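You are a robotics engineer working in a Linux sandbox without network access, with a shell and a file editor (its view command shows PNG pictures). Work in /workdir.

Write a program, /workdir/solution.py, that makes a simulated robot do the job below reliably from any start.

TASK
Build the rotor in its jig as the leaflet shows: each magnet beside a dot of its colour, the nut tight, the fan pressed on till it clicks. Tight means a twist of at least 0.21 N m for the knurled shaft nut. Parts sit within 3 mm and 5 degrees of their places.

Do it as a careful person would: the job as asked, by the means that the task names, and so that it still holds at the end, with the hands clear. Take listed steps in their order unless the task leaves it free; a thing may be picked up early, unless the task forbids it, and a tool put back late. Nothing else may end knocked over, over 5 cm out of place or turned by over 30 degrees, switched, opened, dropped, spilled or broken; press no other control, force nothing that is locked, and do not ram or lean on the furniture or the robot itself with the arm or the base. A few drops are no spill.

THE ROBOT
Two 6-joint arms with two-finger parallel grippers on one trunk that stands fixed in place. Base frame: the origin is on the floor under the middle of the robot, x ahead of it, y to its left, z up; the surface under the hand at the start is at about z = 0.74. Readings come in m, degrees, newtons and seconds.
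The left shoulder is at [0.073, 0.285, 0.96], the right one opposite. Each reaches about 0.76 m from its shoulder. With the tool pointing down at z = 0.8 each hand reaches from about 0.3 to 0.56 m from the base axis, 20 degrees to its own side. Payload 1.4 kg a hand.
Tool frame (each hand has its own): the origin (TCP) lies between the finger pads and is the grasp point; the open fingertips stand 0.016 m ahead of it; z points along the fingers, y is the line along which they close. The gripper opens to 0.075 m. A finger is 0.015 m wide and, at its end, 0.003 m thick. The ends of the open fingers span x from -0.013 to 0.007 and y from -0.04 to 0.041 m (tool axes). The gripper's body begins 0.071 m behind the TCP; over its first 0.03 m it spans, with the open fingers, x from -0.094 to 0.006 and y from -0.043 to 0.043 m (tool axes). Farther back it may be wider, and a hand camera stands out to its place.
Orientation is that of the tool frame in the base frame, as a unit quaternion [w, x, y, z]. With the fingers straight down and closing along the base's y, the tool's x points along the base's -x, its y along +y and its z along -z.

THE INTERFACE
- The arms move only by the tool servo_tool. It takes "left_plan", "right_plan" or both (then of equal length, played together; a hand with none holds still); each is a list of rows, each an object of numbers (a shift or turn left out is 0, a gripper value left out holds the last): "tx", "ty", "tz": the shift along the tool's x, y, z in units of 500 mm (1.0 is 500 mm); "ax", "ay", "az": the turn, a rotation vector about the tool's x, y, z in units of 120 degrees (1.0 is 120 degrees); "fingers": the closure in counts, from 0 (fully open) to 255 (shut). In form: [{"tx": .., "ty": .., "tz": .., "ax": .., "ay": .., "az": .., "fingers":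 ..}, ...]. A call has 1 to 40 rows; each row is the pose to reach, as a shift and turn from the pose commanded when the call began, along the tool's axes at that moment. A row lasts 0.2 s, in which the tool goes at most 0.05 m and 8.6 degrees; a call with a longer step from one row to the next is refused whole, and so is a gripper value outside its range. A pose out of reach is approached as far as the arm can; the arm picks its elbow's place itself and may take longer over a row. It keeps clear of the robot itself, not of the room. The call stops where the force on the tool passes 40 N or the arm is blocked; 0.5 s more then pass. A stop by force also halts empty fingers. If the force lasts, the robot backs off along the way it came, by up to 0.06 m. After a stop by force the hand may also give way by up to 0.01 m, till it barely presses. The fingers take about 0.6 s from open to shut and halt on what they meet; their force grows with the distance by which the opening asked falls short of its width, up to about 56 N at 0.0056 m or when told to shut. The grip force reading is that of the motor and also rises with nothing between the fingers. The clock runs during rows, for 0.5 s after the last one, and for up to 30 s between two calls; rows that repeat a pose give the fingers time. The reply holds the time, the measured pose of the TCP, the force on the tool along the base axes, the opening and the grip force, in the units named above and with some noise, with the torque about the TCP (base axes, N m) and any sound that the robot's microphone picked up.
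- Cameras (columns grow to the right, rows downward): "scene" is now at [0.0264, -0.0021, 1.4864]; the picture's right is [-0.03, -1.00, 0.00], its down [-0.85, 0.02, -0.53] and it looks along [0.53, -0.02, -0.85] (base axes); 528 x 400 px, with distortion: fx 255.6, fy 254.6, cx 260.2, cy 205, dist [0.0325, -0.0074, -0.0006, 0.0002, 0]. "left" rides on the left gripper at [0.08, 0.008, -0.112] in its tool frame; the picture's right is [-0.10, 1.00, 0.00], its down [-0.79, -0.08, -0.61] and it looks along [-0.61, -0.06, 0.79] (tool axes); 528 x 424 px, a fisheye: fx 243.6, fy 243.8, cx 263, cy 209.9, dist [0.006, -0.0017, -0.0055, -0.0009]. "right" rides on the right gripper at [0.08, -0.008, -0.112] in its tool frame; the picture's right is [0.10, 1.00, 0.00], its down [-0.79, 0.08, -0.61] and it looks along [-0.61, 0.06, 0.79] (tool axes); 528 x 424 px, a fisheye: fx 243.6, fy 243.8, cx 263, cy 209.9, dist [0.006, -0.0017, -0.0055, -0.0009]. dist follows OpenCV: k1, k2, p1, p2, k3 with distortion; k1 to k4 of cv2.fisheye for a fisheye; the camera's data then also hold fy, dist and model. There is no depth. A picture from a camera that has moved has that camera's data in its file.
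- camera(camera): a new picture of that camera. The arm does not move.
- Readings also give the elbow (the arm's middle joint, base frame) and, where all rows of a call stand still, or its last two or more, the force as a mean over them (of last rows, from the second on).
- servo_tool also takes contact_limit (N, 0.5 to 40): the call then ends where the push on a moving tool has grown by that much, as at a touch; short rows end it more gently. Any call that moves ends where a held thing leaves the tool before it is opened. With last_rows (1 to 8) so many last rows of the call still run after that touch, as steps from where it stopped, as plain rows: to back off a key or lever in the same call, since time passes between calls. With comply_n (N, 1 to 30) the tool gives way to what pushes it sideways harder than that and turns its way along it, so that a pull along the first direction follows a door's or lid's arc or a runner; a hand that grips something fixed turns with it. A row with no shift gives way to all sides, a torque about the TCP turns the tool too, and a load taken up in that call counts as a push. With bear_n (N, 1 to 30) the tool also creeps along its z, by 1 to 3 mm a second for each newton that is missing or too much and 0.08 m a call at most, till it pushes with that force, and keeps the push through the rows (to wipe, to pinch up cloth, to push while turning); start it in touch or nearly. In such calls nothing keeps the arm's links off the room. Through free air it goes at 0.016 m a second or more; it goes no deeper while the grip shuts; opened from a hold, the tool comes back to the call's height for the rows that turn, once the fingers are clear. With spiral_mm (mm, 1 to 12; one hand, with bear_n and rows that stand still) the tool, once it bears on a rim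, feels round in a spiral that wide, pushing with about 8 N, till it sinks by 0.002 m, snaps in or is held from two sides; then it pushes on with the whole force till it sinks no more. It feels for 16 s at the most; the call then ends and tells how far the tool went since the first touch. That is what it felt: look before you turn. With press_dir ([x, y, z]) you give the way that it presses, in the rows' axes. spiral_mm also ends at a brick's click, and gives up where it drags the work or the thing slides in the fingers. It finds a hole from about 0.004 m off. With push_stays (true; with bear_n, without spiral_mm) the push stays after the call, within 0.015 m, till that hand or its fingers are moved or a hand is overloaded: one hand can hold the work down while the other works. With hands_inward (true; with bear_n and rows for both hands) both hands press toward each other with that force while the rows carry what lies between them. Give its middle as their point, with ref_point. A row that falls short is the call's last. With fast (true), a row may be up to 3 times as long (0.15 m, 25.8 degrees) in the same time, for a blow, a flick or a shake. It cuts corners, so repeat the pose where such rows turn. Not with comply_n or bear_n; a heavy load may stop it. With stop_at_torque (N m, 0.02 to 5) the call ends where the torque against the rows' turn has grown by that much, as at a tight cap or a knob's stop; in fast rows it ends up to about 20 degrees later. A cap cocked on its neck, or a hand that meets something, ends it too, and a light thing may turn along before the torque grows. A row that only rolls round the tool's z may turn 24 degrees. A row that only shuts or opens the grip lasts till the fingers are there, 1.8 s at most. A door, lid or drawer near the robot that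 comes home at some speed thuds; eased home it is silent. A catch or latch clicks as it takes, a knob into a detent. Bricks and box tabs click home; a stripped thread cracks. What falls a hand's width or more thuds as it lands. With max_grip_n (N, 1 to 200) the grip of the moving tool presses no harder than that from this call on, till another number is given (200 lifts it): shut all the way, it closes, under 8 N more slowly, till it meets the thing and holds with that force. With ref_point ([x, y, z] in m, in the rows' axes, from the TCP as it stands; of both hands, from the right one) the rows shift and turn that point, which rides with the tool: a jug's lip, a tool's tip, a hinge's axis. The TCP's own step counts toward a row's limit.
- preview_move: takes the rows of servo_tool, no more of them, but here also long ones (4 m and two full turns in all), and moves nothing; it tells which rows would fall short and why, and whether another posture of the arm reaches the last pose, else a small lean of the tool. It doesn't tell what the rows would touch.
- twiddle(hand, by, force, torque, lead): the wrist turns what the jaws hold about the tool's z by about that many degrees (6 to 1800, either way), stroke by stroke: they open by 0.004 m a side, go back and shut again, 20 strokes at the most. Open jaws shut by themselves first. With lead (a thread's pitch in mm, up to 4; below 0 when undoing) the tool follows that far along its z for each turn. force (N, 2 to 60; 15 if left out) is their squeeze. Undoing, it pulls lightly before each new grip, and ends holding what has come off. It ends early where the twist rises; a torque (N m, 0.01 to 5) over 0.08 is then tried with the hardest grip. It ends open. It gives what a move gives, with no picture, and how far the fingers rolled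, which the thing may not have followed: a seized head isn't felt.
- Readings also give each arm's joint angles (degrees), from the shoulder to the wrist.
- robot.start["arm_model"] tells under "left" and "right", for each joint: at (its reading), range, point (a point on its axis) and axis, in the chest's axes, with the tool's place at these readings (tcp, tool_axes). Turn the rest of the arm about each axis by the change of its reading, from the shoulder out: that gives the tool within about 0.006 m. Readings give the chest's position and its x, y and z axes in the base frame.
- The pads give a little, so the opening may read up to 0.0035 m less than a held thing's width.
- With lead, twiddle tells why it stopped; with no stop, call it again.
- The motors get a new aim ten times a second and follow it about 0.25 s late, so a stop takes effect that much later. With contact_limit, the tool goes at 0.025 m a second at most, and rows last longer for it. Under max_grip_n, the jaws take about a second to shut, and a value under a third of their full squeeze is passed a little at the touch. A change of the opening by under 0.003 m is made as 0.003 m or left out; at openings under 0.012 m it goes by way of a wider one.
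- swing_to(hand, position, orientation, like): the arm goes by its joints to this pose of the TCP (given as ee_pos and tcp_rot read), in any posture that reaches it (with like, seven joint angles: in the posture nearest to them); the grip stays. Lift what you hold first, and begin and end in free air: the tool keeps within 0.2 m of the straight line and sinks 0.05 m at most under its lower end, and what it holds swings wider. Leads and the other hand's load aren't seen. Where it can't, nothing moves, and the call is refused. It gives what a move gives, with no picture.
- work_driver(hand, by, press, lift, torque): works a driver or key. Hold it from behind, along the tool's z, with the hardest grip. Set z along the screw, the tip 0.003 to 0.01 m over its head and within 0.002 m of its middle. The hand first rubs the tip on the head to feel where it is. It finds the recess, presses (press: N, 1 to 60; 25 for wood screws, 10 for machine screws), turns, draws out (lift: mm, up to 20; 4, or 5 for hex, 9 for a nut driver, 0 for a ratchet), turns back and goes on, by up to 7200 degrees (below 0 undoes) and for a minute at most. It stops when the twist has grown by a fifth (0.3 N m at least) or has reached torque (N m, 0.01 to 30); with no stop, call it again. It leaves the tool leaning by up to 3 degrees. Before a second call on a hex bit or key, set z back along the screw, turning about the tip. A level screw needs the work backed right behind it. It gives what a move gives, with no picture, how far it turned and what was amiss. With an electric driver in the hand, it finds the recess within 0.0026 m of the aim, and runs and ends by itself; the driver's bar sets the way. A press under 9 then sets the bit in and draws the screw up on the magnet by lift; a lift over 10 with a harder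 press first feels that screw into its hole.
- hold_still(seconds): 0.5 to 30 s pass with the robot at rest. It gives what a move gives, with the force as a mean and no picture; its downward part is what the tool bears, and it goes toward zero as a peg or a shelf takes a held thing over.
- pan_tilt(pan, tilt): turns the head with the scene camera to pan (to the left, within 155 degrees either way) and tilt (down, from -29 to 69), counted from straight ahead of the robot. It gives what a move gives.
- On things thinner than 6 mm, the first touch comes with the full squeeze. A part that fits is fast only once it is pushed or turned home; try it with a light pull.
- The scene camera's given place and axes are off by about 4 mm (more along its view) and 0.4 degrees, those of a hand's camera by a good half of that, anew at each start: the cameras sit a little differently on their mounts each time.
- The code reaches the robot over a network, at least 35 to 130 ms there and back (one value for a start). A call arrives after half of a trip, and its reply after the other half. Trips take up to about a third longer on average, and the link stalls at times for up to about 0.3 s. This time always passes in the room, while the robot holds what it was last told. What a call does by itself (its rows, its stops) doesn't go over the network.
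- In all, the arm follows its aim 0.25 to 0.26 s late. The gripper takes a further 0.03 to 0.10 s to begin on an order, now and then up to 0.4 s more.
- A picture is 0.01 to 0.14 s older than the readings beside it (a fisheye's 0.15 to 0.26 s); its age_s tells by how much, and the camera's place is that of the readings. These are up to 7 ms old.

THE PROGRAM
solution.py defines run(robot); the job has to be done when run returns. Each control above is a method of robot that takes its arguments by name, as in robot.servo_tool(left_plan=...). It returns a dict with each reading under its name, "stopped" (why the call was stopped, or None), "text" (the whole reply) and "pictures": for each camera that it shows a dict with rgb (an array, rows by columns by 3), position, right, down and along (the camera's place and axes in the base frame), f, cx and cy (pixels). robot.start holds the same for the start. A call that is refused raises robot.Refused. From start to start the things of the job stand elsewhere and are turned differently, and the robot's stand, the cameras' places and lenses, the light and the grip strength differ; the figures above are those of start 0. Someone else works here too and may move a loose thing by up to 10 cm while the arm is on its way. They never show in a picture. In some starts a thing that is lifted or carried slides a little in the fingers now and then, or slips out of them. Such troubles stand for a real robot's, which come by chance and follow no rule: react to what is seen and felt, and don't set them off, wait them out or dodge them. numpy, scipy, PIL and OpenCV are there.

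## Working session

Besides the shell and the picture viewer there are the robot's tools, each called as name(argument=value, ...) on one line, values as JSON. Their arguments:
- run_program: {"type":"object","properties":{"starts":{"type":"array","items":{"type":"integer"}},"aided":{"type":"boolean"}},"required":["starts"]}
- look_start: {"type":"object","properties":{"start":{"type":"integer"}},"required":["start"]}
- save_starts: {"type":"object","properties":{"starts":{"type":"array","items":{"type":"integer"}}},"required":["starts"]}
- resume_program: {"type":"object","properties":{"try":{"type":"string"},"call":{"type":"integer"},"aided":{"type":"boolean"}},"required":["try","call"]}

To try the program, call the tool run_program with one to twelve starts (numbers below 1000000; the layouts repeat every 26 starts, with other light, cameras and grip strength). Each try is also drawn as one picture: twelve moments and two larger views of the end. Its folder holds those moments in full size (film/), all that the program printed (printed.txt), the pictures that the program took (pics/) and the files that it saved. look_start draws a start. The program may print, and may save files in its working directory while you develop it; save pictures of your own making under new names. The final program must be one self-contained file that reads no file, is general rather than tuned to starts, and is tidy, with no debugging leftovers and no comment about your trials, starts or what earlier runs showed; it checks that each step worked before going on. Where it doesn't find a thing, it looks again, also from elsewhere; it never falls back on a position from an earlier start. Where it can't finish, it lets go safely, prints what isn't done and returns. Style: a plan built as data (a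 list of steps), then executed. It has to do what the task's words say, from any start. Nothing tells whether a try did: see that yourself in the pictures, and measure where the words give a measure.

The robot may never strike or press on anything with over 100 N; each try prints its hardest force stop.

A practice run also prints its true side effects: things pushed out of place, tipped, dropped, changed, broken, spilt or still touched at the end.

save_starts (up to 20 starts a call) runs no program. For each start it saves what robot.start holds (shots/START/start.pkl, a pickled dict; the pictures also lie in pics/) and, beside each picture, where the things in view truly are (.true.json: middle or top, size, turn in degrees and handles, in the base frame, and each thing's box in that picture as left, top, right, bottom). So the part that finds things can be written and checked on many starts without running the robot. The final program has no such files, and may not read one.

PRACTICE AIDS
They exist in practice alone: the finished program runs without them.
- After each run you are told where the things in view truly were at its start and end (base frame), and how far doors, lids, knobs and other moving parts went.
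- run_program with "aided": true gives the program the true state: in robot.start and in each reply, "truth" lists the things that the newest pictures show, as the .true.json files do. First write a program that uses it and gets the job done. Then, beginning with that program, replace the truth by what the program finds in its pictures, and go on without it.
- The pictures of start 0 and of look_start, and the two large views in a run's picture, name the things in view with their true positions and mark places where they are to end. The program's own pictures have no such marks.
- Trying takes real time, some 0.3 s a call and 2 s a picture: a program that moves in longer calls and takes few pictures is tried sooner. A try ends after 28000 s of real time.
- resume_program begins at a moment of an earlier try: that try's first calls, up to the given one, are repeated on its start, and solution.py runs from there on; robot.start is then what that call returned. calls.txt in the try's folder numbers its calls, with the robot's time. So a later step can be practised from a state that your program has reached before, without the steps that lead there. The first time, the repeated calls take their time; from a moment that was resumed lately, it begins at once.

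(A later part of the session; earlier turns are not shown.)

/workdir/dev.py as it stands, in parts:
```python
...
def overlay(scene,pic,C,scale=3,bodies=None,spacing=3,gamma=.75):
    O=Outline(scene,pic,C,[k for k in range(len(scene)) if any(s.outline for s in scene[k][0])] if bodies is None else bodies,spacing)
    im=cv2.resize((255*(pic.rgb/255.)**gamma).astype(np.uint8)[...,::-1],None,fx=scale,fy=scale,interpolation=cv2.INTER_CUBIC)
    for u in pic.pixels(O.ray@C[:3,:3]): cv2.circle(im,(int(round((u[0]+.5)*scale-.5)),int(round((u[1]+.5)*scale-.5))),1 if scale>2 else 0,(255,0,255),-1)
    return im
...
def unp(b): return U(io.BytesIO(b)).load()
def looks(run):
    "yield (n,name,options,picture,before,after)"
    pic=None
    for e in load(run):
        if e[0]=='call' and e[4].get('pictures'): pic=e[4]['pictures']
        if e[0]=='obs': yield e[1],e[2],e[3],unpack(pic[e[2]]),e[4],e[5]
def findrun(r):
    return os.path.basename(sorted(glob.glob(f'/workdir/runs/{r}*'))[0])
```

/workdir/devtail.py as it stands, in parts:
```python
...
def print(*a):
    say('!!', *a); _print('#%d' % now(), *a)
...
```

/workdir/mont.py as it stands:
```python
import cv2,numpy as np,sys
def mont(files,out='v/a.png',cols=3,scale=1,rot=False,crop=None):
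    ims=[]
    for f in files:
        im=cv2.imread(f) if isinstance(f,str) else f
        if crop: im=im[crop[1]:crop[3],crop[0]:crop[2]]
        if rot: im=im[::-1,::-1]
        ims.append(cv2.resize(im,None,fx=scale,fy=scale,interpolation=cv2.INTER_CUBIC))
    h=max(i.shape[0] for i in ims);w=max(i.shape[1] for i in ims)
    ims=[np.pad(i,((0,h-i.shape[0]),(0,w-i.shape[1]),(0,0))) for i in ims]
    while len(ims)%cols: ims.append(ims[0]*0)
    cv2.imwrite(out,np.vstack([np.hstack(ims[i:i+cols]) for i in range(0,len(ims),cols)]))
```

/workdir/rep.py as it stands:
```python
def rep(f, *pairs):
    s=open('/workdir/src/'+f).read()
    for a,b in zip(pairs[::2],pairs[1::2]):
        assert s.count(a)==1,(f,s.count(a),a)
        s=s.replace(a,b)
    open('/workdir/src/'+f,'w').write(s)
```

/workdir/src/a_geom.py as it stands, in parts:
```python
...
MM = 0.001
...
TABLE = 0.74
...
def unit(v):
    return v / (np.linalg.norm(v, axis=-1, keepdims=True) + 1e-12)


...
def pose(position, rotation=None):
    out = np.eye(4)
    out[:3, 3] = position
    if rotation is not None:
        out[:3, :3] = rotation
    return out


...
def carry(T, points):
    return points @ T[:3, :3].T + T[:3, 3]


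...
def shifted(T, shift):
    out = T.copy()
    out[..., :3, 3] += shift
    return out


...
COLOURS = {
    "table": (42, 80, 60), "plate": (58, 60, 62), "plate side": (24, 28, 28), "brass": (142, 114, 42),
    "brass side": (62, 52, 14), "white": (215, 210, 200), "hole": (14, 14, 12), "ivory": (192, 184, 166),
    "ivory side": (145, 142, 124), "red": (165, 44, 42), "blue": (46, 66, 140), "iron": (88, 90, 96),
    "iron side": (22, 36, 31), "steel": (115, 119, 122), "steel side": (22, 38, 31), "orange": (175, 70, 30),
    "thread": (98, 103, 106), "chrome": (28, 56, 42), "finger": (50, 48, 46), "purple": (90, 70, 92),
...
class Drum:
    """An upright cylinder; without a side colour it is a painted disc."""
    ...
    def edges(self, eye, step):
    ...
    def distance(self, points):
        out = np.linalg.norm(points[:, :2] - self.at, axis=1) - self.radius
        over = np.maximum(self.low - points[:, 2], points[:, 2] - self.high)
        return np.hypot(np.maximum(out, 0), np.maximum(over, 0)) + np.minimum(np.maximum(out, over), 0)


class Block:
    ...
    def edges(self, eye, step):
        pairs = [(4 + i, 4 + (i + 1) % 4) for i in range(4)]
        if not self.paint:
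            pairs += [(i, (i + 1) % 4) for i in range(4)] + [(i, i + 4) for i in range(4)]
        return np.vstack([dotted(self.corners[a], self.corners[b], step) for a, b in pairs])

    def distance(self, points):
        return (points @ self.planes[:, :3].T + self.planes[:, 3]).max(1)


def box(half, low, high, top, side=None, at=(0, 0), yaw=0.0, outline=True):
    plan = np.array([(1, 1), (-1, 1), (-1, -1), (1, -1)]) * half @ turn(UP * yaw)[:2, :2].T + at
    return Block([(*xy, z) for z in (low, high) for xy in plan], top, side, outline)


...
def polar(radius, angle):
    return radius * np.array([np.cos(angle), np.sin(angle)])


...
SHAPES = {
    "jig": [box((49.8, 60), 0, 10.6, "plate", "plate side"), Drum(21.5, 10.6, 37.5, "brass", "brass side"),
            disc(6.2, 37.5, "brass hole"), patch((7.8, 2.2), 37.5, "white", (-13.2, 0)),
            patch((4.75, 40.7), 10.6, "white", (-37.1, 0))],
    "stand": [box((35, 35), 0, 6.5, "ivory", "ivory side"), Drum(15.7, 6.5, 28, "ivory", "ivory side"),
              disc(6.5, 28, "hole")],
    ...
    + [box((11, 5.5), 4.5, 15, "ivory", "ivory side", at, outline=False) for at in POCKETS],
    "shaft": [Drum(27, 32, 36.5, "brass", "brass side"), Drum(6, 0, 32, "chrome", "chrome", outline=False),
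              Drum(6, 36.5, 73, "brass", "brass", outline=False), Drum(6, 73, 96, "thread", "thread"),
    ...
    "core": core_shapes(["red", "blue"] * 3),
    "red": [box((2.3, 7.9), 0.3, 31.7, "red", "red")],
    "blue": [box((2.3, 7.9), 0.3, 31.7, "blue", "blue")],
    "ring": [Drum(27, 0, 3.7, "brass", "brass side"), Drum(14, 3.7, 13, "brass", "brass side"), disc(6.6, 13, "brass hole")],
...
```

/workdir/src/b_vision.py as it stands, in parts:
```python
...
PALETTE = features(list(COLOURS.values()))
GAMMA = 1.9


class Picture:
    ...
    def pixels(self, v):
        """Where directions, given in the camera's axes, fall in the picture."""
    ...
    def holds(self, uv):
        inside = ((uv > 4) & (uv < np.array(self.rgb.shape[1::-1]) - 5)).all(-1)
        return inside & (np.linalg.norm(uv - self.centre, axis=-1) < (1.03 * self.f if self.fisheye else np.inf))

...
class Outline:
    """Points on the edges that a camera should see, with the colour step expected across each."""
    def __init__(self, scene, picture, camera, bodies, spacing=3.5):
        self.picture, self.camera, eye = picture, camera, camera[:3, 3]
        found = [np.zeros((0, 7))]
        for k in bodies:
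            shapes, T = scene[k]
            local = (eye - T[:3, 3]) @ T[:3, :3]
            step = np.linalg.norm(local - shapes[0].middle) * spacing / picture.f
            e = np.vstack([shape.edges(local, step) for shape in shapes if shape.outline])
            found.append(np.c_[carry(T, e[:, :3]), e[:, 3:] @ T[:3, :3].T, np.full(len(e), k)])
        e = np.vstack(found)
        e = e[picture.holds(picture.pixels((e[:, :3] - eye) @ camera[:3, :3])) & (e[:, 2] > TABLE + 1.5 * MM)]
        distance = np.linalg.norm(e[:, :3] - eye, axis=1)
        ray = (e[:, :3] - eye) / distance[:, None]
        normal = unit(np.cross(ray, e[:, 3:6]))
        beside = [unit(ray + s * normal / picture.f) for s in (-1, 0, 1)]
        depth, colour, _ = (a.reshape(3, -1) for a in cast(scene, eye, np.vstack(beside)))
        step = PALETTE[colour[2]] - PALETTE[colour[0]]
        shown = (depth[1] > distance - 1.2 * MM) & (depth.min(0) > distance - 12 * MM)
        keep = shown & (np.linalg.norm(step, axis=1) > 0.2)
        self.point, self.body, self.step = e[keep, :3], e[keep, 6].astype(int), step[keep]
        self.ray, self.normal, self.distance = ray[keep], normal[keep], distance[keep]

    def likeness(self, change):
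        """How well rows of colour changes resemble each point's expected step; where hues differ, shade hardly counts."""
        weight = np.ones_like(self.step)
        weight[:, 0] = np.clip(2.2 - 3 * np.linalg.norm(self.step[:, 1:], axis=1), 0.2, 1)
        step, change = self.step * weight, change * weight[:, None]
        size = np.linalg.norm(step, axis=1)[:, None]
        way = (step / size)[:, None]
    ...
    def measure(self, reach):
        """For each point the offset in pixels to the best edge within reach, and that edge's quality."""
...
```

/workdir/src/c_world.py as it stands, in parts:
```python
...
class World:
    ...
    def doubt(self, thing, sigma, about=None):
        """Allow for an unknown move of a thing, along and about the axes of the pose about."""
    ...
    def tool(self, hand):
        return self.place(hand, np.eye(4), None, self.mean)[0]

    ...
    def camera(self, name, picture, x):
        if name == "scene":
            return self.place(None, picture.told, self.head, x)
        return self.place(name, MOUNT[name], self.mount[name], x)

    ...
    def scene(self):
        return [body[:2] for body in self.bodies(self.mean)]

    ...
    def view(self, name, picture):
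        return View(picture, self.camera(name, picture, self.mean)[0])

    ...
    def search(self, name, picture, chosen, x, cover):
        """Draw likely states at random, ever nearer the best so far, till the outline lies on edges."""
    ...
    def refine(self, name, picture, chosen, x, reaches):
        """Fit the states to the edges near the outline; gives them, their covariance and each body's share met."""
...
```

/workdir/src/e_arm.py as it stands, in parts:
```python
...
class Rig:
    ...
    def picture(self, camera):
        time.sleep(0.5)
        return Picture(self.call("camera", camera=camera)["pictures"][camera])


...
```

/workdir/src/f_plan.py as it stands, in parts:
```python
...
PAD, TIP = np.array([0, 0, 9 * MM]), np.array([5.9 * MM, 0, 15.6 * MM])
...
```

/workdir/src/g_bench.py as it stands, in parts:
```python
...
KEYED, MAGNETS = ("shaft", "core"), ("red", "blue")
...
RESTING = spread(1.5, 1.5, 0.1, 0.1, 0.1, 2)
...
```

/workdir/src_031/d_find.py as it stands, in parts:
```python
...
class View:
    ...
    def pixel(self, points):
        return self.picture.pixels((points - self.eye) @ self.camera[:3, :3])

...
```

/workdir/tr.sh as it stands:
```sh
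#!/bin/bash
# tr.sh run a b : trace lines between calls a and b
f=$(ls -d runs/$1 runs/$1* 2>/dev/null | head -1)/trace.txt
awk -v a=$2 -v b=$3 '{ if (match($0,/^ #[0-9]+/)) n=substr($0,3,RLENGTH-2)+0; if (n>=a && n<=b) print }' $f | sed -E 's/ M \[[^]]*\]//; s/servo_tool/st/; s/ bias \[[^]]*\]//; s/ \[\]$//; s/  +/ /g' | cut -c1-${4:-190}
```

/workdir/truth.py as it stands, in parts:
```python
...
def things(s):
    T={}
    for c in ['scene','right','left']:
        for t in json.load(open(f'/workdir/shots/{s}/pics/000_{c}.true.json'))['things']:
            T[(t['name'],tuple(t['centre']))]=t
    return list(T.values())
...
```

```bash
cd /workdir && cp -r src src_036 && cat dev.py rep.py sv.py t27.py t31.py; ls runs | tail -30; df -h . | tail -1
```

```text
import os
os.environ['OMP_NUM_THREADS']=os.environ['OPENBLAS_NUM_THREADS']='1'
import glob,pickle
for f in sorted(glob.glob('/workdir/src/*.py')): exec(compile(open(f).read(),f,'exec'))
from mont import mont
np.set_printoptions(linewidth=200,precision=2,suppress=True)
def overlay(scene,pic,C,scale=3,bodies=None,spacing=3,gamma=.75):
    O=Outline(scene,pic,C,[k for k in range(len(scene)) if any(s.outline for s in scene[k][0])] if bodies is None else bodies,spacing)
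    im=cv2.resize((255*(pic.rgb/255.)**gamma).astype(np.uint8)[...,::-1],None,fx=scale,fy=scale,interpolation=cv2.INTER_CUBIC)
    for u in pic.pixels(O.ray@C[:3,:3]): cv2.circle(im,(int(round((u[0]+.5)*scale-.5)),int(round((u[1]+.5)*scale-.5))),1 if scale>2 else 0,(255,0,255),-1)
    return im
def start(s): return pickle.load(open(f'/workdir/shots/{s}/start.pkl','rb'))
def readpose(st,h):
    q=st[h+'_tcp_rot'];return pose(st[h+'_ee_pos'],Rotation.from_quat(q[1:]+q[:1]).as_matrix())
KIND={'collared shaft':'shaft','slotted core':'core','brass end ring':'ring','knurled shaft nut':'nut','cooling fan':'fan','magnet holder':'holder','shaft holder':'stand','red magnet':'red','blue magnet':'blue'}
def truthposes(T):
    out=[]
    for t in T:
        k=KIND.get(t['name'])
        if k: out.append((k,upright(*t['centre'][:2],t['foot_top_z'][0],(t['yaw']+(0 if k=='holder' else 90))*DEG)))
    return out
STAND={23:(.605,.19),6:(.655,.19),10:(.605,.24),14:(.555,.14)}
def layout(s):
    import truth
    L=truthposes(truth.things(s%26))
    if not any(k=='stand' for k,T in L): L.append(('stand',upright(*STAND[s%26],TABLE)))
    S=[T for k,T in L if k=='stand'][0]
    return [('jig',upright(S[0,3]-.07,S[1,3]-.14,TABLE))]+L
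def mmdeg(v): return np.asarray(v)*[1e3,1e3,1e3,1/DEG,1/DEG,1/DEG]
def show(w,name,pic,scale=3,**k):
    im=overlay(w.scene(),pic,w.camera(name,pic,w.mean)[0],scale,**k)
    return im if name=='scene' else im[::-1,::-1]
def load(run):
    L=pickle.load(open(f'/workdir/runs/{run}/log.pkl','rb'))
    return L
def unpack(p): return Picture({**p,'rgb':cv2.imdecode(p['rgb'],1)})
import sys,types,io
class U(pickle.Unpickler):
    def find_class(self,m,n): return globals()[n] if m=='sol' else super().find_class(m,n)
def unp(b): return U(io.BytesIO(b)).load()
def looks(run):
    "yield (n,name,options,picture,before,after)"
    pic=None
    for e in load(run):
        if e[0]=='call' and e[4].get('pictures'): pic=e[4]['pictures']
        if e[0]=='obs': yield e[1],e[2],e[3],unpack(pic[e[2]]),e[4],e[5]
def findrun(r):
    return os.path.basename(sorted(glob.glob(f'/workdir/runs/{r}*'))[0])
def rep(f, *pairs):
    s=open('/workdir/src/'+f).read()
    for a,b in zip(pairs[::2],pairs[1::2]):
        assert s.count(a)==1,(f,s.count(a),a)
        s=s.replace(a,b)
    open('/workdir/src/'+f,'w').write(s)
# sv.py run n,n,.. [half] [scale] [raw|before|both] [focus kind]
from dev import *
run=findrun(sys.argv[1]);ns=[int(a) for a in sys.argv[2].split(',')]
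half=int(sys.argv[3]) if len(sys.argv)>3 else 100;scale=int(sys.argv[4]) if len(sys.argv)>4 else 3
mode=sys.argv[5] if len(sys.argv)>5 else 'after';focus=sys.argv[6] if len(sys.argv)>6 else None
ims=[]
for n,name,k,pic,b,a in looks(run):
    if n not in ns: continue
    w=unp(b if mode=='before' else a)
    if name!='scene': w.note(name,pic.told@inverse(MOUNT[name]))
    v=w.view(name,pic)
    p=carry(w.pose([t for t in w.things if t.kind==focus][0]),np.array([0,0,.02])) if focus else carry(w.tool(name),np.array([0.01,0,.03])) if name!='scene' else w.things[2].base[:3,3]
    u=v.pixel(p)
    for m in (['raw','after'] if mode=='both' else [mode]):
        im=overlay(w.scene(),pic,v.camera,scale,bodies=[] if m=='raw' else None)
        im=cv2.getRectSubPix(im,(2*half*scale,2*half*scale),(int(u[0]*scale),int(u[1]*scale)))
        im=np.ascontiguousarray(im if name=='scene' else im[::-1,::-1]);cv2.putText(im,str(n),(5,20),0,.7,(0,255,255),2);ims.append(im)
mont(ims,'v/a.png',cols=min(len(ims),max(1,1500//(2*half*scale))))
# share benchmark: true shares and shares of displaced things
from dev import *
import collections
mode=sys.argv[1]
if mode!='old':
    p=[float(x) for x in mode.split(',')]
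    def likeness(self, change):
        scale=np.ones_like(self.step); scale[:,0]=np.clip(p[0]-p[1]*np.linalg.norm(self.step[:,1:],axis=1),p[2],1)
        step=self.step*scale; change=change*scale[:,None]
        size = np.linalg.norm(step, axis=1)[:, None]
        way = (step / size)[:, None]
        along = (change * way).sum(-1)
        return np.clip((along - 0.7 * np.linalg.norm(change - along[..., None] * way, axis=-1)) / size, 0, None)
    Outline.likeness=likeness
S=collections.defaultdict(list);F=collections.defaultdict(list);rng=np.random.default_rng(0)
for run in ['031_start0']+['033_start%d'%s for s in (9,3,1,4,19,18)]:
    for i,(n,name,k,pic,b,a) in enumerate(looks(run)):
        if name=='scene' or i%2 or (run.endswith('t3') and n>108) or (run.endswith('18') and n>285): continue
        w=unp(a);tip=carry(w.tool(name),PAD)
        near=sorted(range(len(w.things)),key=lambda k:np.linalg.norm(carry(w.pose(w.things[k]),w.things[k].shapes[0].middle)-tip))[:2]
        near=[k for k in near if w.things[k].kind!='leaflet']
        x,c,sh=w.refine(name,pic,near,w.mean,(3,2))
        for k in sh: S[w.things[k].kind].append(sh[k])
        k=near[0];t=w.things[k]
        if t.hand: continue
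        t.base=shifted(t.base,np.r_[polar(rng.uniform(.015,.05),rng.uniform(0,7)),0]);w.doubt(t,RESTING)
        own=np.zeros_like(w.cover);own[t.states,t.states]=w.cover[t.states,t.states]
        x=w.search(name,pic,[k],w.mean,own);x,c,sh=w.refine(name,pic,[k],x,(4,3,2))
        if k in sh: F[t.kind].append(sh[k])
print(mode)
for k in S: print('%-7s n%3d true'%(k,len(S[k])),(np.percentile(S[k],[0,3,10,50])*100).round(),'false n%d'%len(F[k]),(np.percentile(F[k] or [0],[50,90,100])*100).round())
# crops of the last look before each "isn't where it was"
from dev import *
import re
ims=[]
for run in sorted(glob.glob('runs/%s*'%sys.argv[1])):
    ev=[(int(m[1]),m[2]) for m in re.finditer(r"#(\d+) .*the (\w+) isn't where",open(run+'/printed.txt').read())]
    if not ev: continue
    for n,name,k,pic,b,a in looks(run[5:]):
        for m,kind in ev:
            if m!=n: continue
            w=unp(a);tip=carry(w.tool(name),PAD+[0,0,.02]);k=min((k for k,t in enumerate(w.things) if t.kind==kind),key=lambda k:np.linalg.norm(w.pose(w.things[k])[:3,3]-tip));t=w.things[k]
            v=w.view(name,pic);u=v.pixel(carry(w.pose(t),t.shapes[0].middle));O=Outline(w.scene(),pic,v.camera,[k])
            sc=3 if kind in MAGNETS else 2;im=overlay([],pic,v.camera,sc,bodies=[]);off,q=O.measure(2) if len(O.point) else ([],[])
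            for p,o,qq in zip(v.pixel(O.point),off,q): cv2.circle(im,(int(p[0]*sc+1),int(p[1]*sc+1)),1,(0,255,0) if qq>.15 and abs(o)<.9 else (255,0,255),-1)
            im=np.ascontiguousarray(cv2.getRectSubPix(im,(300,300),(int(u[0]*sc),int(u[1]*sc)))[::-1,::-1]);cv2.putText(im,'%s %d %s n%d'%(run[14:],n,t.kind,len(q)),(5,20),0,.6,(0,255,255),2);ims.append(im)
print(len(ims));mont(ims,'v/a.png',cols=6)
024_start9
025_start9
026_start9
027_start9
028_start9
029_start9
030_start9
031_start0
031_start9
032_start0
033_start1
033_start18
033_start19
033_start3
033_start4
033_start9
034_start18
035_start0
036_start1
036_start10
036_start11
036_start18
036_start19
036_start2
036_start4
036_start5
036_start6
036_start7
036_start8
036_start9
/dev/vda        252G  5.7G   76G   7% /
```

```bash
cd /workdir && cat t29.py t30.py t21.py t22.py t7.py; cat shots/0/*.true.json 2>/dev/null | head -5; ls shots/0 shots/0/pics
```

```text
from dev import *
ims=[]
for run in sys.argv[2:]:
    run=findrun(run)
    for i,(n,name,k,pic,b,a) in enumerate(looks(run)):
        if name=='scene' or (run.endswith('033_start3') and n>108) or (run.endswith('033_start18') and n>285): continue
        w=unp(a);tip=carry(w.tool(name),PAD)
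        near=sorted(range(len(w.things)),key=lambda k:np.linalg.norm(carry(w.pose(w.things[k]),w.things[k].shapes[0].middle)-tip))[:2]
        near=[k for k in near if w.things[k].kind!='leaflet']
        x,c,sh=w.refine(name,pic,near,w.mean,(3,2))
        for k in sh:
            t=w.things[k]
            if sh[k]<float(sys.argv[1]) and (k==near[0] or t.kind=='rotor') and len(ims)<28:
                v=w.view(name,pic);u=v.pixel(carry(w.pose(t),t.shapes[0].middle));O=Outline(w.scene(),pic,v.camera,[k]);off,q=O.measure(2)
                sc=3;im=overlay([],pic,v.camera,sc,bodies=[])
                for p,o,qq in zip(v.pixel(O.point),off,q): cv2.circle(im,(int(p[0]*sc+1),int(p[1]*sc+1)),1,(0,255,0) if qq>.15 and abs(o)<.9 else (255,0,255),-1)
                im=np.ascontiguousarray(cv2.getRectSubPix(im,(280,280),(int(u[0]*sc),int(u[1]*sc)))[::-1,::-1]);cv2.putText(im,'%s %d %s %d'%(run[9:],n,t.kind,sh[k]*100),(5,20),0,.6,(0,255,255),2);ims.append(im)
print(len(ims));mont(ims,'v/a.png',cols=7)
# error (est - true) of magnets relative to holder (at pick) and relative to the jig (held), along/across heading, z
from dev import *
import collections
S=collections.defaultdict(list)
NAMES = {'shaft': 'collared', 'core': 'core', 'ring': 'ring', 'nut': 'nut', 'fan': 'fan', 'red': 'red m', 'blue': 'blue m'}
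MID={'shaft':.057,'core':.016,'ring':.0065,'nut':.006,'fan':.0075,'red':.016,'blue':.016}
for run in sorted(glob.glob('runs/%s*'%sys.argv[1])):
    run=run[5:];s=int(run.split('start')[1]);J0=layout(s)[0][1][:3,3].round(3);J0[:2]=np.round((J0[:2]-[.035,0])/.05)*.05+[.035,0];tr=None;last=None;first=True
    for e in load(run):
        if e[0]=='call': tr=e[4].get('truth') or tr
        if e[0]=='obs' and e[2]!='scene':
            w=unp(e[5]);t=[t for t in w.things if t.hand];tool=w.tool(e[2]);A=level_axes(tool)[:3,:3];A[:,0]*=np.sign(A[:,0]@tool[:3,2])
            if not t: last=(w,tr,e[2]);first=True;continue
            t=t[0];T=w.pose(t);kind=t.kind
            C=[x for x in tr if NAMES[t.kind] in x['name']]
            if not C: continue
            R=[x for x in w.things if x.kind=='rotor'] or [x for x in w.things if x.kind=='jig'];R=w.pose(R[0])
            mid=carry(T,UP*MID[kind]);c=min(C,key=lambda x:np.linalg.norm(x['centre']-mid))
            key=kind if kind not in MAGNETS else 'mag%d'%round(w.width[e[2]]*100/1.3)
            rel=(mid-carry(R,UP*(mid[2]-TABLE)))*[1,1,0]
            if kind in MAGNETS and rel@A[:,0]>.018: key+=' hidden'
            if np.linalg.norm(rel)<.03 and first:
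                err=rel+UP*(mid[2]-R[2,3])-(np.array(c['centre'])-J0)
                S[key+' held'].append(err@A*1e3);first=False
                if kind in MAGNETS and last:
                    w0,tr0,h=last;m=[x for x in w0.things if x.states==t.states][0];H=[x for x in w0.things if x.kind=='holder'][0]
                    m0=carry(w0.pose(m),UP*.016);c0=min([x for x in tr0 if NAMES[kind] in x['name']],key=lambda x:np.linalg.norm(x['centre']-m0));h0=[x for x in tr0 if 'magnet holder' in x['name']]
                    tool=w0.tool(h);A=level_axes(tool)[:3,:3];A[:,0]*=np.sign(A[:,0]@tool[:3,2])
                    if h0 and abs(c0['centre'][2]-.761)<.002: S[key[:4]+' pick'].append((m0-w0.pose(H)[:3,3]-(np.array(c0['centre'])-[*h0[0]['centre'][:2],TABLE]))@A*1e3)
for k in sorted(S): a=np.array(S[k]);print('%-18s n%3d median'%(k,len(a)),np.median(a,0).round(1),'mad',(1.48*np.median(abs(a-np.median(a,0)),0)).round(1),'max',abs(a).max(0).round(1))
from dev import *
class FR:
    Refused=Exception
    def __init__(s,st): s.start=st
def hd(h,T): T=T@h.tool;return round(np.arctan2(-T[0,1],T[1,1])/DEG)
def ds(h,T): return f"{h.hand[0]}{'f' if h.grip.width<.006 else ''}{h.cost:.0f}(p{round(np.arccos(-h.tool[2,2])/DEG)},{hd(h,T)})"
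for s in [int(a) for a in sys.argv[1:]] or range(26):
    if s==23: continue
    job=Job(FR(start(s)));w=job.world;t0=time.time();out=[];tmax=0
    for k,T in layout(s):
        t=w.add(k,T,RESTING)
        if k in MAGNETS: job.magnets.append(t)
        else: job.part[k]=t
    def bring(t,place):
        global tmax
        for _ in range(4):
            t1=time.time();c,h,stop=job.best_way(t,place);tmax=max(tmax,time.time()-t1)
            if c==np.inf:
                T=w.pose(t);hand=min(HANDS,key=lambda hand: np.linalg.norm(T[:3,3]-SHOULDER[hand]));top=max((s for s in t.shapes if not s.paint),key=lambda s:s.middle[2])
                hh=best_hold([End([pose(T[:3,3]+.65*top.radius*inward(hand,T)+UP*top.high)],5*MM,0)],[Grip(1.5*MM,0,0,0,ANY_HEADING)],w.standing(t))
                out.append('DRAG '+(ds(hh,np.eye(4)) if hh.hand else 'NONE'));w.put(t,shifted(T,.06*inward(hand,T)),RESTING);continue
            T=job.at(stop,stop.rest,h.picks[1]);w.put(t,T,RESTING);out.append(ds(h,T)+('' if stop is place else '>>STAND' if stop.carrier else '>>BENCH'))
            if stop is place: return
        out.append('FAIL')
    for k in ('shaft','core'):
        out.append(k[:2]);bring(job.part[k],job.place_of(k));job.join(job.part[k],job.place_of(k).rest)
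    for slot in range(6):
        p=job.slot_place(slot);m=min((m for m in job.magnets if m.kind==MAGNETS[(slot+s)%2]),key=lambda m:job.hold_for(m,job.end(p)).cost)
        bring(m,p);job.magnets.remove(m);w.remove(m)
    for k in ('ring','nut','fan'):
        out.append(k[:2]);bring(job.part[k],job.place_of(k))
        if k=='nut':
            h,p,a,b=best_swing(w.pose(job.part[k]),GRIPS['nut'][0]);out.append('%s p%d %d'%(h[0],round(p/DEG),round((a-b)/DEG)))
        if k!='fan': job.join(job.part[k],100*MM if k=='nut' else job.place_of(k).rest)
    hh=best_hold([End([w.pose(job.part['fan'])@pose(UP*.015)],5*MM,0)],[Grip(1.5*MM,16*MM,0,0,ANY_HEADING)],w.standing(job.part['fan']));out.append(ds(hh,w.pose(job.part['fan'])))
    print(s,'%.0f/%.0fs'%(tmax,time.time()-t0),*out,flush=True)
from dev import *
run=findrun(sys.argv[1]);ns=[int(a) for a in sys.argv[2].split(',')]
for n,name,k,pic,b,a in looks(run):
    if n not in ns: continue
    w=unp(a); 
    ks=[k for k,t in enumerate(w.things) if t.kind in sys.argv[3].split(',')]
    k=min(ks,key=lambda k:np.linalg.norm(w.pose(w.things[k])[:3,3]-carry(w.tool(name),PAD)))
    O,J=w.outline(name,pic,[k],w.mean)
    off,q=O.measure(2);off3,q3=O.measure(4)
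    loc=carry(inverse(w.pose(w.things[k])),O.point)*1e3
    nl=O.normal@w.pose(w.things[k])[:3,:3]
    print(n)
    for i in range(len(off)): print(loc[i].round(1),nl[i].round(1),O.step[i].round(2),'off %.1f q %.2f | %.1f %.2f'%(off[i],q[i],off3[i],q3[i]))
from dev import *
import sys
ims=[];acc={}
for run in sys.argv[1:]:
    s=int(run.split('start')[1])
    L=load(run);P=[e[4]['pictures'] for e in L if e[0]=='call' and e[2]=='camera'];pic=unpack(P[0]['scene']);t=time.time()
    V=View(pic,pic.told);tr=dict(layout(s));Tl=V.leaflet();sc=[(SHAPES['leaflet'],Tl)];V.blank(sc);out=[];raw=V.colours.copy()
    for kinds in (('holder','jig','stand'),('fan','core','shaft','ring','nut')):
        F=V.find(kinds)
        for k,(q,T) in F.items():
            g=mmdeg(gap(tr[k],T));out.append(f'{k} {q:.2f} {g[0]:.0f},{g[1]:.0f}'+(f',{g[5]:.0f}' if k=='holder' else ''))
            w=V.window(LOOKS[k][0],T,0);rays=V.rays[w].reshape(-1,3);_,c,o=cast([(LOOKS[k][0],T)],V.eye,rays)
            for ci in set(c[o>=0]): acc.setdefault((k,list(COLOURS)[ci]),[]).append(raw[w].reshape(-1,3)[c==ci].mean(0))
        if 'ring' in F:
            m=lambda a,b:V.match(LOOKS[a][0],F[b][1],np.array([9,9]))[0]
            out.append('swap %.2f %.2f'%(F['ring'][0]+F['shaft'][0]-m('ring','shaft')-m('shaft','ring'),F['ring'][0]+F['fan'][0]-m('ring','fan')-m('fan','ring')))
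        new=[(LOOKS[k][0],T) for k,(q,T) in F.items()];V.blank(new);sc+=new
    print(s,'%.1f'%(time.time()-t),' | '.join(out))
    im=overlay(sc,pic,pic.told,2,spacing=2)
    for u in V.pixel(carry(Tl,SHAPES['leaflet'][0].corners)): cv2.circle(im,tuple((u*2+.5).astype(int).tolist()),3,(0,0,255))
    ims.append(im[120:560,250:800])
mont(ims[:6],cols=3,scale=.7)
for (k,c),v in acc.items(): print(k,c,np.mean(v,0),np.std(v,0),PALETTE[COLOUR_INDEX[c]]-PALETTE[0])
shots/0:
pics
start.pkl

shots/0/pics:
000_left.json
000_left.png
000_left.true.json
000_right.json
000_right.png
000_right.true.json
000_scene.json
000_scene.png
000_scene.true.json
```

```bash
cd /workdir && python3 - <<'EOF'
from rep import rep
rep('b_vision.py',
'''GAMMA = 1.9
''','''HEED = np.array([{"red": (0.15, 1, 0.5), "blue": (0.15, 0.25, 1)}.get(name, (1, 1, 1)) for name in COLOURS])
GAMMA = 1.9
''',
'''            e = np.vstack([shape.edges(local, step) for shape in shapes if shape.outline])
''','''            e = np.vstack([shape.edges(local, step) for shape in shapes
                           if shape.outline and (not shape.paint or unit(local - shape.middle)[2] > 0.22)])
''',
'''        e = e[picture.holds(picture.pixels((e[:, :3] - eye) @ camera[:3, :3])) & (e[:, 2] > TABLE + 1.5 * MM)]
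''','''        e = e[picture.holds(picture.pixels((e[:, :3] - eye) @ camera[:3, :3]))]
''',
'''        shown = (depth[1] > distance - 1.2 * MM) & (depth.min(0) > distance - 12 * MM)
        keep = shown & (np.linalg.norm(step, axis=1) > 0.2)
        self.point, self.body, self.step = e[keep, :3], e[keep, 6].astype(int), step[keep]
        self.ray, self.normal, self.distance = ray[keep], normal[keep], distance[keep]

    def likeness(self, change):
        """How well rows of colour changes resemble each point's expected step; where hues differ, shade hardly counts."""
        weight = np.ones_like(self.step)
        weight[:, 0] = np.clip(2.2 - 3 * np.linalg.norm(self.step[:, 1:], axis=1), 0.2, 1)
        step, change = self.step * weight, change * weight[:, None]
''','''        heed = np.minimum(HEED[colour[0]], HEED[colour[2]])
        shown = (depth[1] > distance - 1.2 * MM) & (depth.min(0) > distance - 12 * MM)
        shaded = (e[:, 2] < TABLE + 1.5 * MM) & (heed[:, 0] == 1)
        keep = shown & ~shaded & (np.linalg.norm(step * heed, axis=1) > 0.2)
        heed[:, 0] = np.minimum(heed[:, 0], np.clip(2.2 - 3 * np.linalg.norm(step[:, 1:], axis=1), 0.2, 1))
        self.point, self.body, self.step, self.heed = e[keep, :3], e[keep, 6].astype(int), step[keep], heed[keep]
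        self.ray, self.normal, self.distance = ray[keep], normal[keep], distance[keep]
        own = np.abs(depth[::2, keep] - self.distance) < 6 * MM
        self.outward = own[0] * 1.0 - own[1]

    def likeness(self, change):
        """How well rows of colour changes resemble each point's expected step; where hues differ, shade hardly counts."""
        step, change = self.step * self.heed, change * self.heed[:, None]
''')
rep('a_geom.py',
'''    "red": [box((2.3, 7.9), 0.3, 31.7, "red", "red")],
    "blue": [box((2.3, 7.9), 0.3, 31.7, "blue", "blue")],''',
'''    "red": [box((2.5, 8), 0.3, 31.7, "red", "red")],
    "blue": [box((2.5, 8), 0.3, 31.7, "blue", "blue")],''',
'Drum(27, 32, 36.5, "brass", "brass side")','Drum(26.7, 32, 36.5, "brass", "brass side")')
EOF
cat > t35.py <<'EOF'
# magnet share benchmark on 036: true shares and displaced ones
from dev import *
import collections
if sys.argv[1]=='old': HEED[:]=1
S=collections.defaultdict(list);F=collections.defaultdict(list);rng=np.random.default_rng(0)
for run in ['036_start%d'%s for s in (2,4,5,6,8,9,10,19)]:
    for i,(n,name,k,pic,b,a) in enumerate(looks(run)):
        if name=='scene' or i%2: continue
        w=unp(a);tip=carry(w.tool(name),PAD)
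        for t in w.things:
            if t.kind in MAGNETS and sys.argv[1]!='old': t.shapes=SHAPES[t.kind]
        k=min(range(len(w.things)),key=lambda k:np.linalg.norm(carry(w.pose(w.things[k]),w.things[k].shapes[0].middle)-tip));t=w.things[k]
        if t.kind not in MAGNETS+('core',): continue
        x,c,sh=w.refine(name,pic,[k],w.mean,(3,2))
        key=t.kind+('-held' if t.hand else '')
        if k in sh: S[key].append(sh[k])
        if t.hand: continue
        t.base=shifted(t.base,np.r_[polar(rng.uniform(.015,.03),rng.uniform(0,7)),0]);w.doubt(t,RESTING)
        own=np.zeros_like(w.cover);own[t.states,t.states]=w.cover[t.states,t.states]
        x=w.search(name,pic,[k],w.mean,own);x,c,sh=w.refine(name,pic,[k],x,(4,3,2))
        if k in sh: F[key].append(sh[k])
print(sys.argv[1])
for k in sorted(S): print('%-10s n%3d true'%(k,len(S[k])),(np.percentile(S[k],[0,3,10,50])*100).round(),'false n%d'%len(F[k]),(np.percentile(F[k] or [0],[50,90,100])*100).round())
EOF
(python3 t35.py old > o1.txt &  python3 t35.py new > o2.txt; wait); cat o1.txt o2.txt
```

```text
old
blue       n 48 true [ 0. 25. 33. 70.] false n48 [ 0. 32. 53.]
blue-held  n113 true [18. 52. 64. 82.] false n0 [0. 0. 0.]
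core       n 38 true [ 2.  2. 58. 73.] false n38 [ 8. 12. 27.]
core-held  n 55 true [40. 41. 43. 72.] false n0 [0. 0. 0.]
red        n 40 true [31. 43. 62. 80.] false n40 [ 0. 44. 53.]
red-held   n134 true [49. 60. 69. 85.] false n0 [0. 0. 0.]
new
blue       n 48 true [ 0. 42. 55. 76.] false n48 [ 0. 37. 53.]
blue-held  n113 true [40. 68. 76. 86.] false n0 [0. 0. 0.]
core       n 38 true [ 2.  2. 58. 73.] false n38 [ 8. 12. 27.]
core-held  n 55 true [40. 41. 43. 71.] false n0 [0. 0. 0.]
red        n 40 true [32. 39. 55. 81.] false n40 [ 0. 41. 69.]
red-held   n133 true [40. 65. 73. 86.] false n0 [0. 0. 0.]
```

```bash
cd /workdir && cat > t36.py <<'EOF'
# crops of low share looks for the thing nearest the tool
from dev import *
ims=[]
for run in sys.argv[2:]:
    run=findrun(run)
    for i,(n,name,k,pic,b,a) in enumerate(looks(run)):
        if name=='scene' or len(ims)>=18: continue
        w=unp(a);tip=carry(w.tool(name),PAD)
        for t in w.things:
            if t.kind in MAGNETS: t.shapes=SHAPES[t.kind]
        k=min(range(len(w.things)),key=lambda k:np.linalg.norm(carry(w.pose(w.things[k]),w.things[k].shapes[0].middle)-tip));t=w.things[k]
        if t.kind not in MAGNETS+('core',): continue
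        x,c,sh=w.refine(name,pic,[k],w.mean,(3,2))
        if sh.get(k,1)<float(sys.argv[1]):
                v=w.view(name,pic);u=v.pixel(carry(w.pose(t),t.shapes[0].middle));O=Outline(w.scene(),pic,v.camera,[k]);off,q=O.measure(2)
                sc=3 if t.kind in MAGNETS else 2;im=overlay([],pic,v.camera,sc,bodies=[])
                for p,o,qq in zip(v.pixel(O.point),off,q): cv2.circle(im,(int(p[0]*sc+1),int(p[1]*sc+1)),1,(0,255,0) if qq>.15 and abs(o)<.9 else (255,0,255),-1)
                im=np.ascontiguousarray(cv2.getRectSubPix(im,(250,250),(int(u[0]*sc),int(u[1]*sc)))[::-1,::-1]);cv2.putText(im,'%s %d %s %d'%(run[9:],n,t.kind,sh[k]*100),(5,20),0,.6,(0,255,255),2);ims.append(im)
print(len(ims));mont(ims,'v/a.png',cols=6)
EOF
python3 t36.py 0.42 036_start2 036_start4 036_start5 036_start6 036_start8 036_start9 036_start10 036_start19
```

```text
18
```

View /workdir/v/a.png

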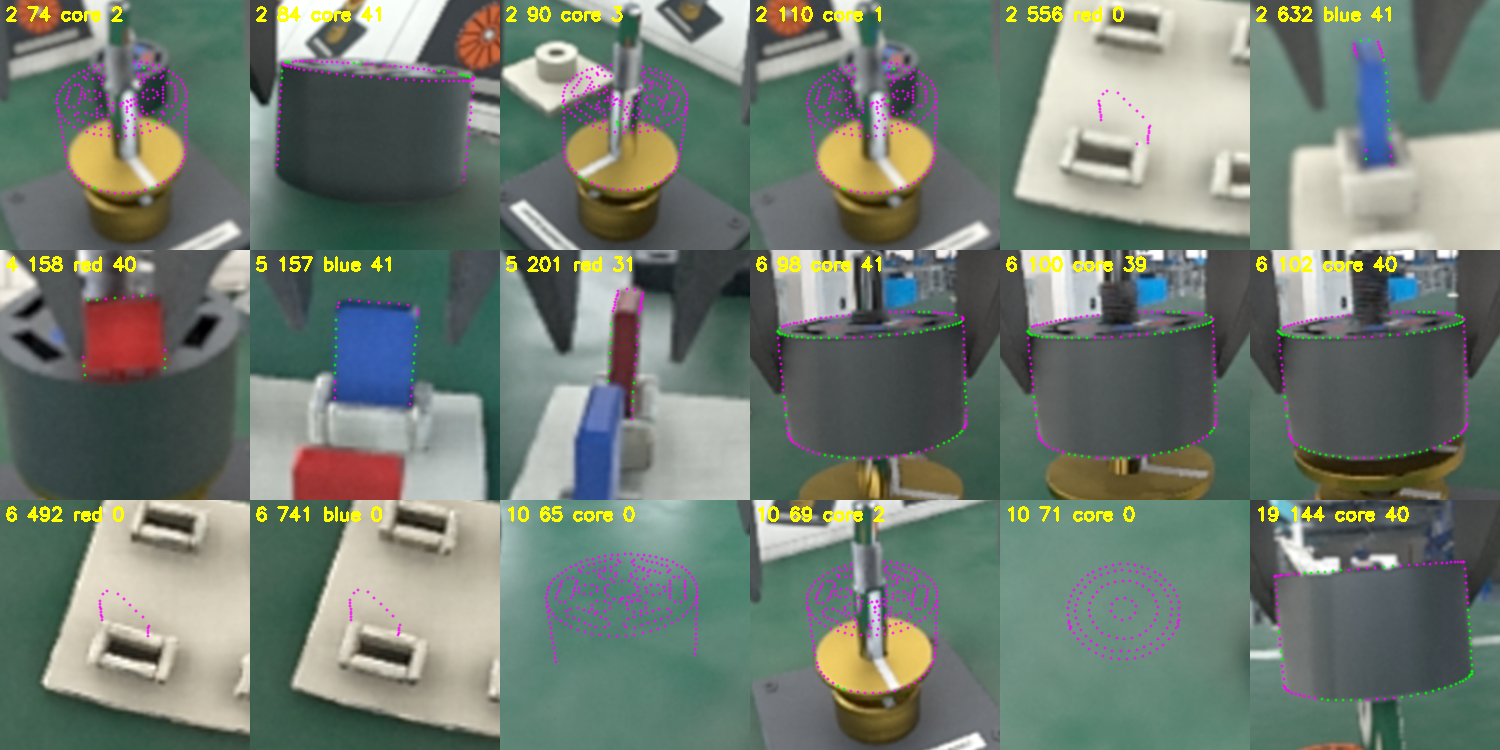

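```bash
cd /workdir && cat runs/036_start6/printed.txt | head -20; ./tr.sh 036_start6 470 505 170; cat runs/036_start2/printed.txt | head -20;  ./tr.sh 036_start2 548 562 170
```

```text
#462 put a magnet into slot 5: the red won't go on
#717 put a magnet into slot 6: the blue won't go on
#844 set the nut on: the nut slipped out of the fingers
#1215 done, twist 0.35 t 1807.5
 #472 settle 3 [ 0. 0.7 -1. ]
 #474 look l [ 0.6 -0.6 1. ] ho63 fa76 nu47 re88 bl37 held red [-0. 0.1 0.1 0.4 0.2 0. ]
 feel -3.0 (0, 0, 0) -> [-0.1 -3.9 3.5] F [-3.5, 5.3, 11.8] TRUE (391 -157 0) tilt 3 yaw 30
 #475 st l F [-4.1, 4.4, 13.9] w 4.1 g 51.7
 #476 look l [ 0.4 0.4 -0.1] ho66 fa81 nu47 re88 bl31 held red [-0.1 0.1 0. 0.3 0.2 0. ]
 feel -3.0 (0, 0, 2) -> [-0.9 -4.8 3.6] F [-4.1, 4.4, 13.9] TRUE (392 -157 0) tilt 4 yaw 32
 #478 look l [ 0. -0.1 -0.4] ho60 fa90 nu41 re88 bl34 held red [-0. 0.1 0.1 0.2 0.1 0. ]
 feel -3.0 (0, 0, -2) -> [-0.2 -5.4 3.9] F [-2.3, 3.5, 8.7] TRUE (392 -158 0) tilt 5 yaw 28
 #480 st l 200 F [0.4, 0.1, -0.1] w 20.1 g 0.0
 #482 st l 200 F [0.1, -1.1, -0.7] w 75.0 g 0.2
 #485 look l [0.6 1.1 0.8] ho100 ji74 st98 fa100 nu96 ro64 re95 bl65
stands out 4 None
 #490 look r [-0.1 -0.1 0.3] ho100 ji92 st96 fa95 ri100 nu93 ro68
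located holder (461.0 -36.2 0.7) tilt 0.2,0.3 yaw -58.9 TRUE (459 -37 0) tilt 0 yaw 32 
magnets ['blue']
 #492 look r [ 0.5 -0.5 -0.2] ho100 ji90 st93 fa88 ri97 nu96 ro79 bl88 re5
 #497 look r [-1.1 0.5 0.3] ho98 ji96 nu96 ro56 bl76 re100
located red (394.8 -158.5 0.0) tilt -0.0,0.0 yaw 29.1 TRUE (393 -159 0) tilt 0 yaw 28 
way red 8.7 right cost 8.7 w16 pitch 50 direct
 #498 st r 200 F [-1.6, -1.1, 0.2] w 28.1 g 0.1
 #500 look r [-1.9 -0.8 -1.1] ho71 ji69 fa56 nu40 ro28 bl56 re90
 #501 settle 1 [ 0.3 -0.1 1.6]
 #502 look r [ 1.3 -0.6 -0.4] ho50 ji93 fa36 bl89 re95
 #505 settle 3 [-0.3 -0.9 -0.2]
#69 slide the core onto the shaft: the core isn't where it was
#84 slide the core onto the shaft: the core isn't where it was
#105 slide the core onto the shaft: the core isn't where it was
#447 put a magnet into slot 3: the red won't go on
#1079 done, twist 0.42 t 1697.9
 #549 look l [-0.3 -1. 0.8] ho100 ji51 st96 nu90 ro62 bl82
stands out 3 0.0
==== step 7 put a magnet into slot 5 call 549 t 892.9 real 18:45:01
 #554 look r [ 0.2 -0.1 1. ] ho98 ji86 fa96 ri100 nu90 ro67
located holder (455.3 -28.0 0.7) tilt 0.4,0.6 yaw -55.0 TRUE (454 -22 0) tilt 0 yaw 36 
magnets ['blue']
 #556 look r [ 0.8 -0.1 0.4] ho99 ji87 st96 fa91 ri98 nu93 ro67 bl85 re0
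 #561 look r [-1.9 1.4 -0.2] ho97 ji90 ri97 nu92 ro59 bl95 re100
located red (400.1 -161.5 0.0) tilt 0.0,0.0 yaw 29.4 TRUE (398 -156 0) tilt 0 yaw 30 
way red 3.4 left cost 3.4 w5 pitch 38 direct
```

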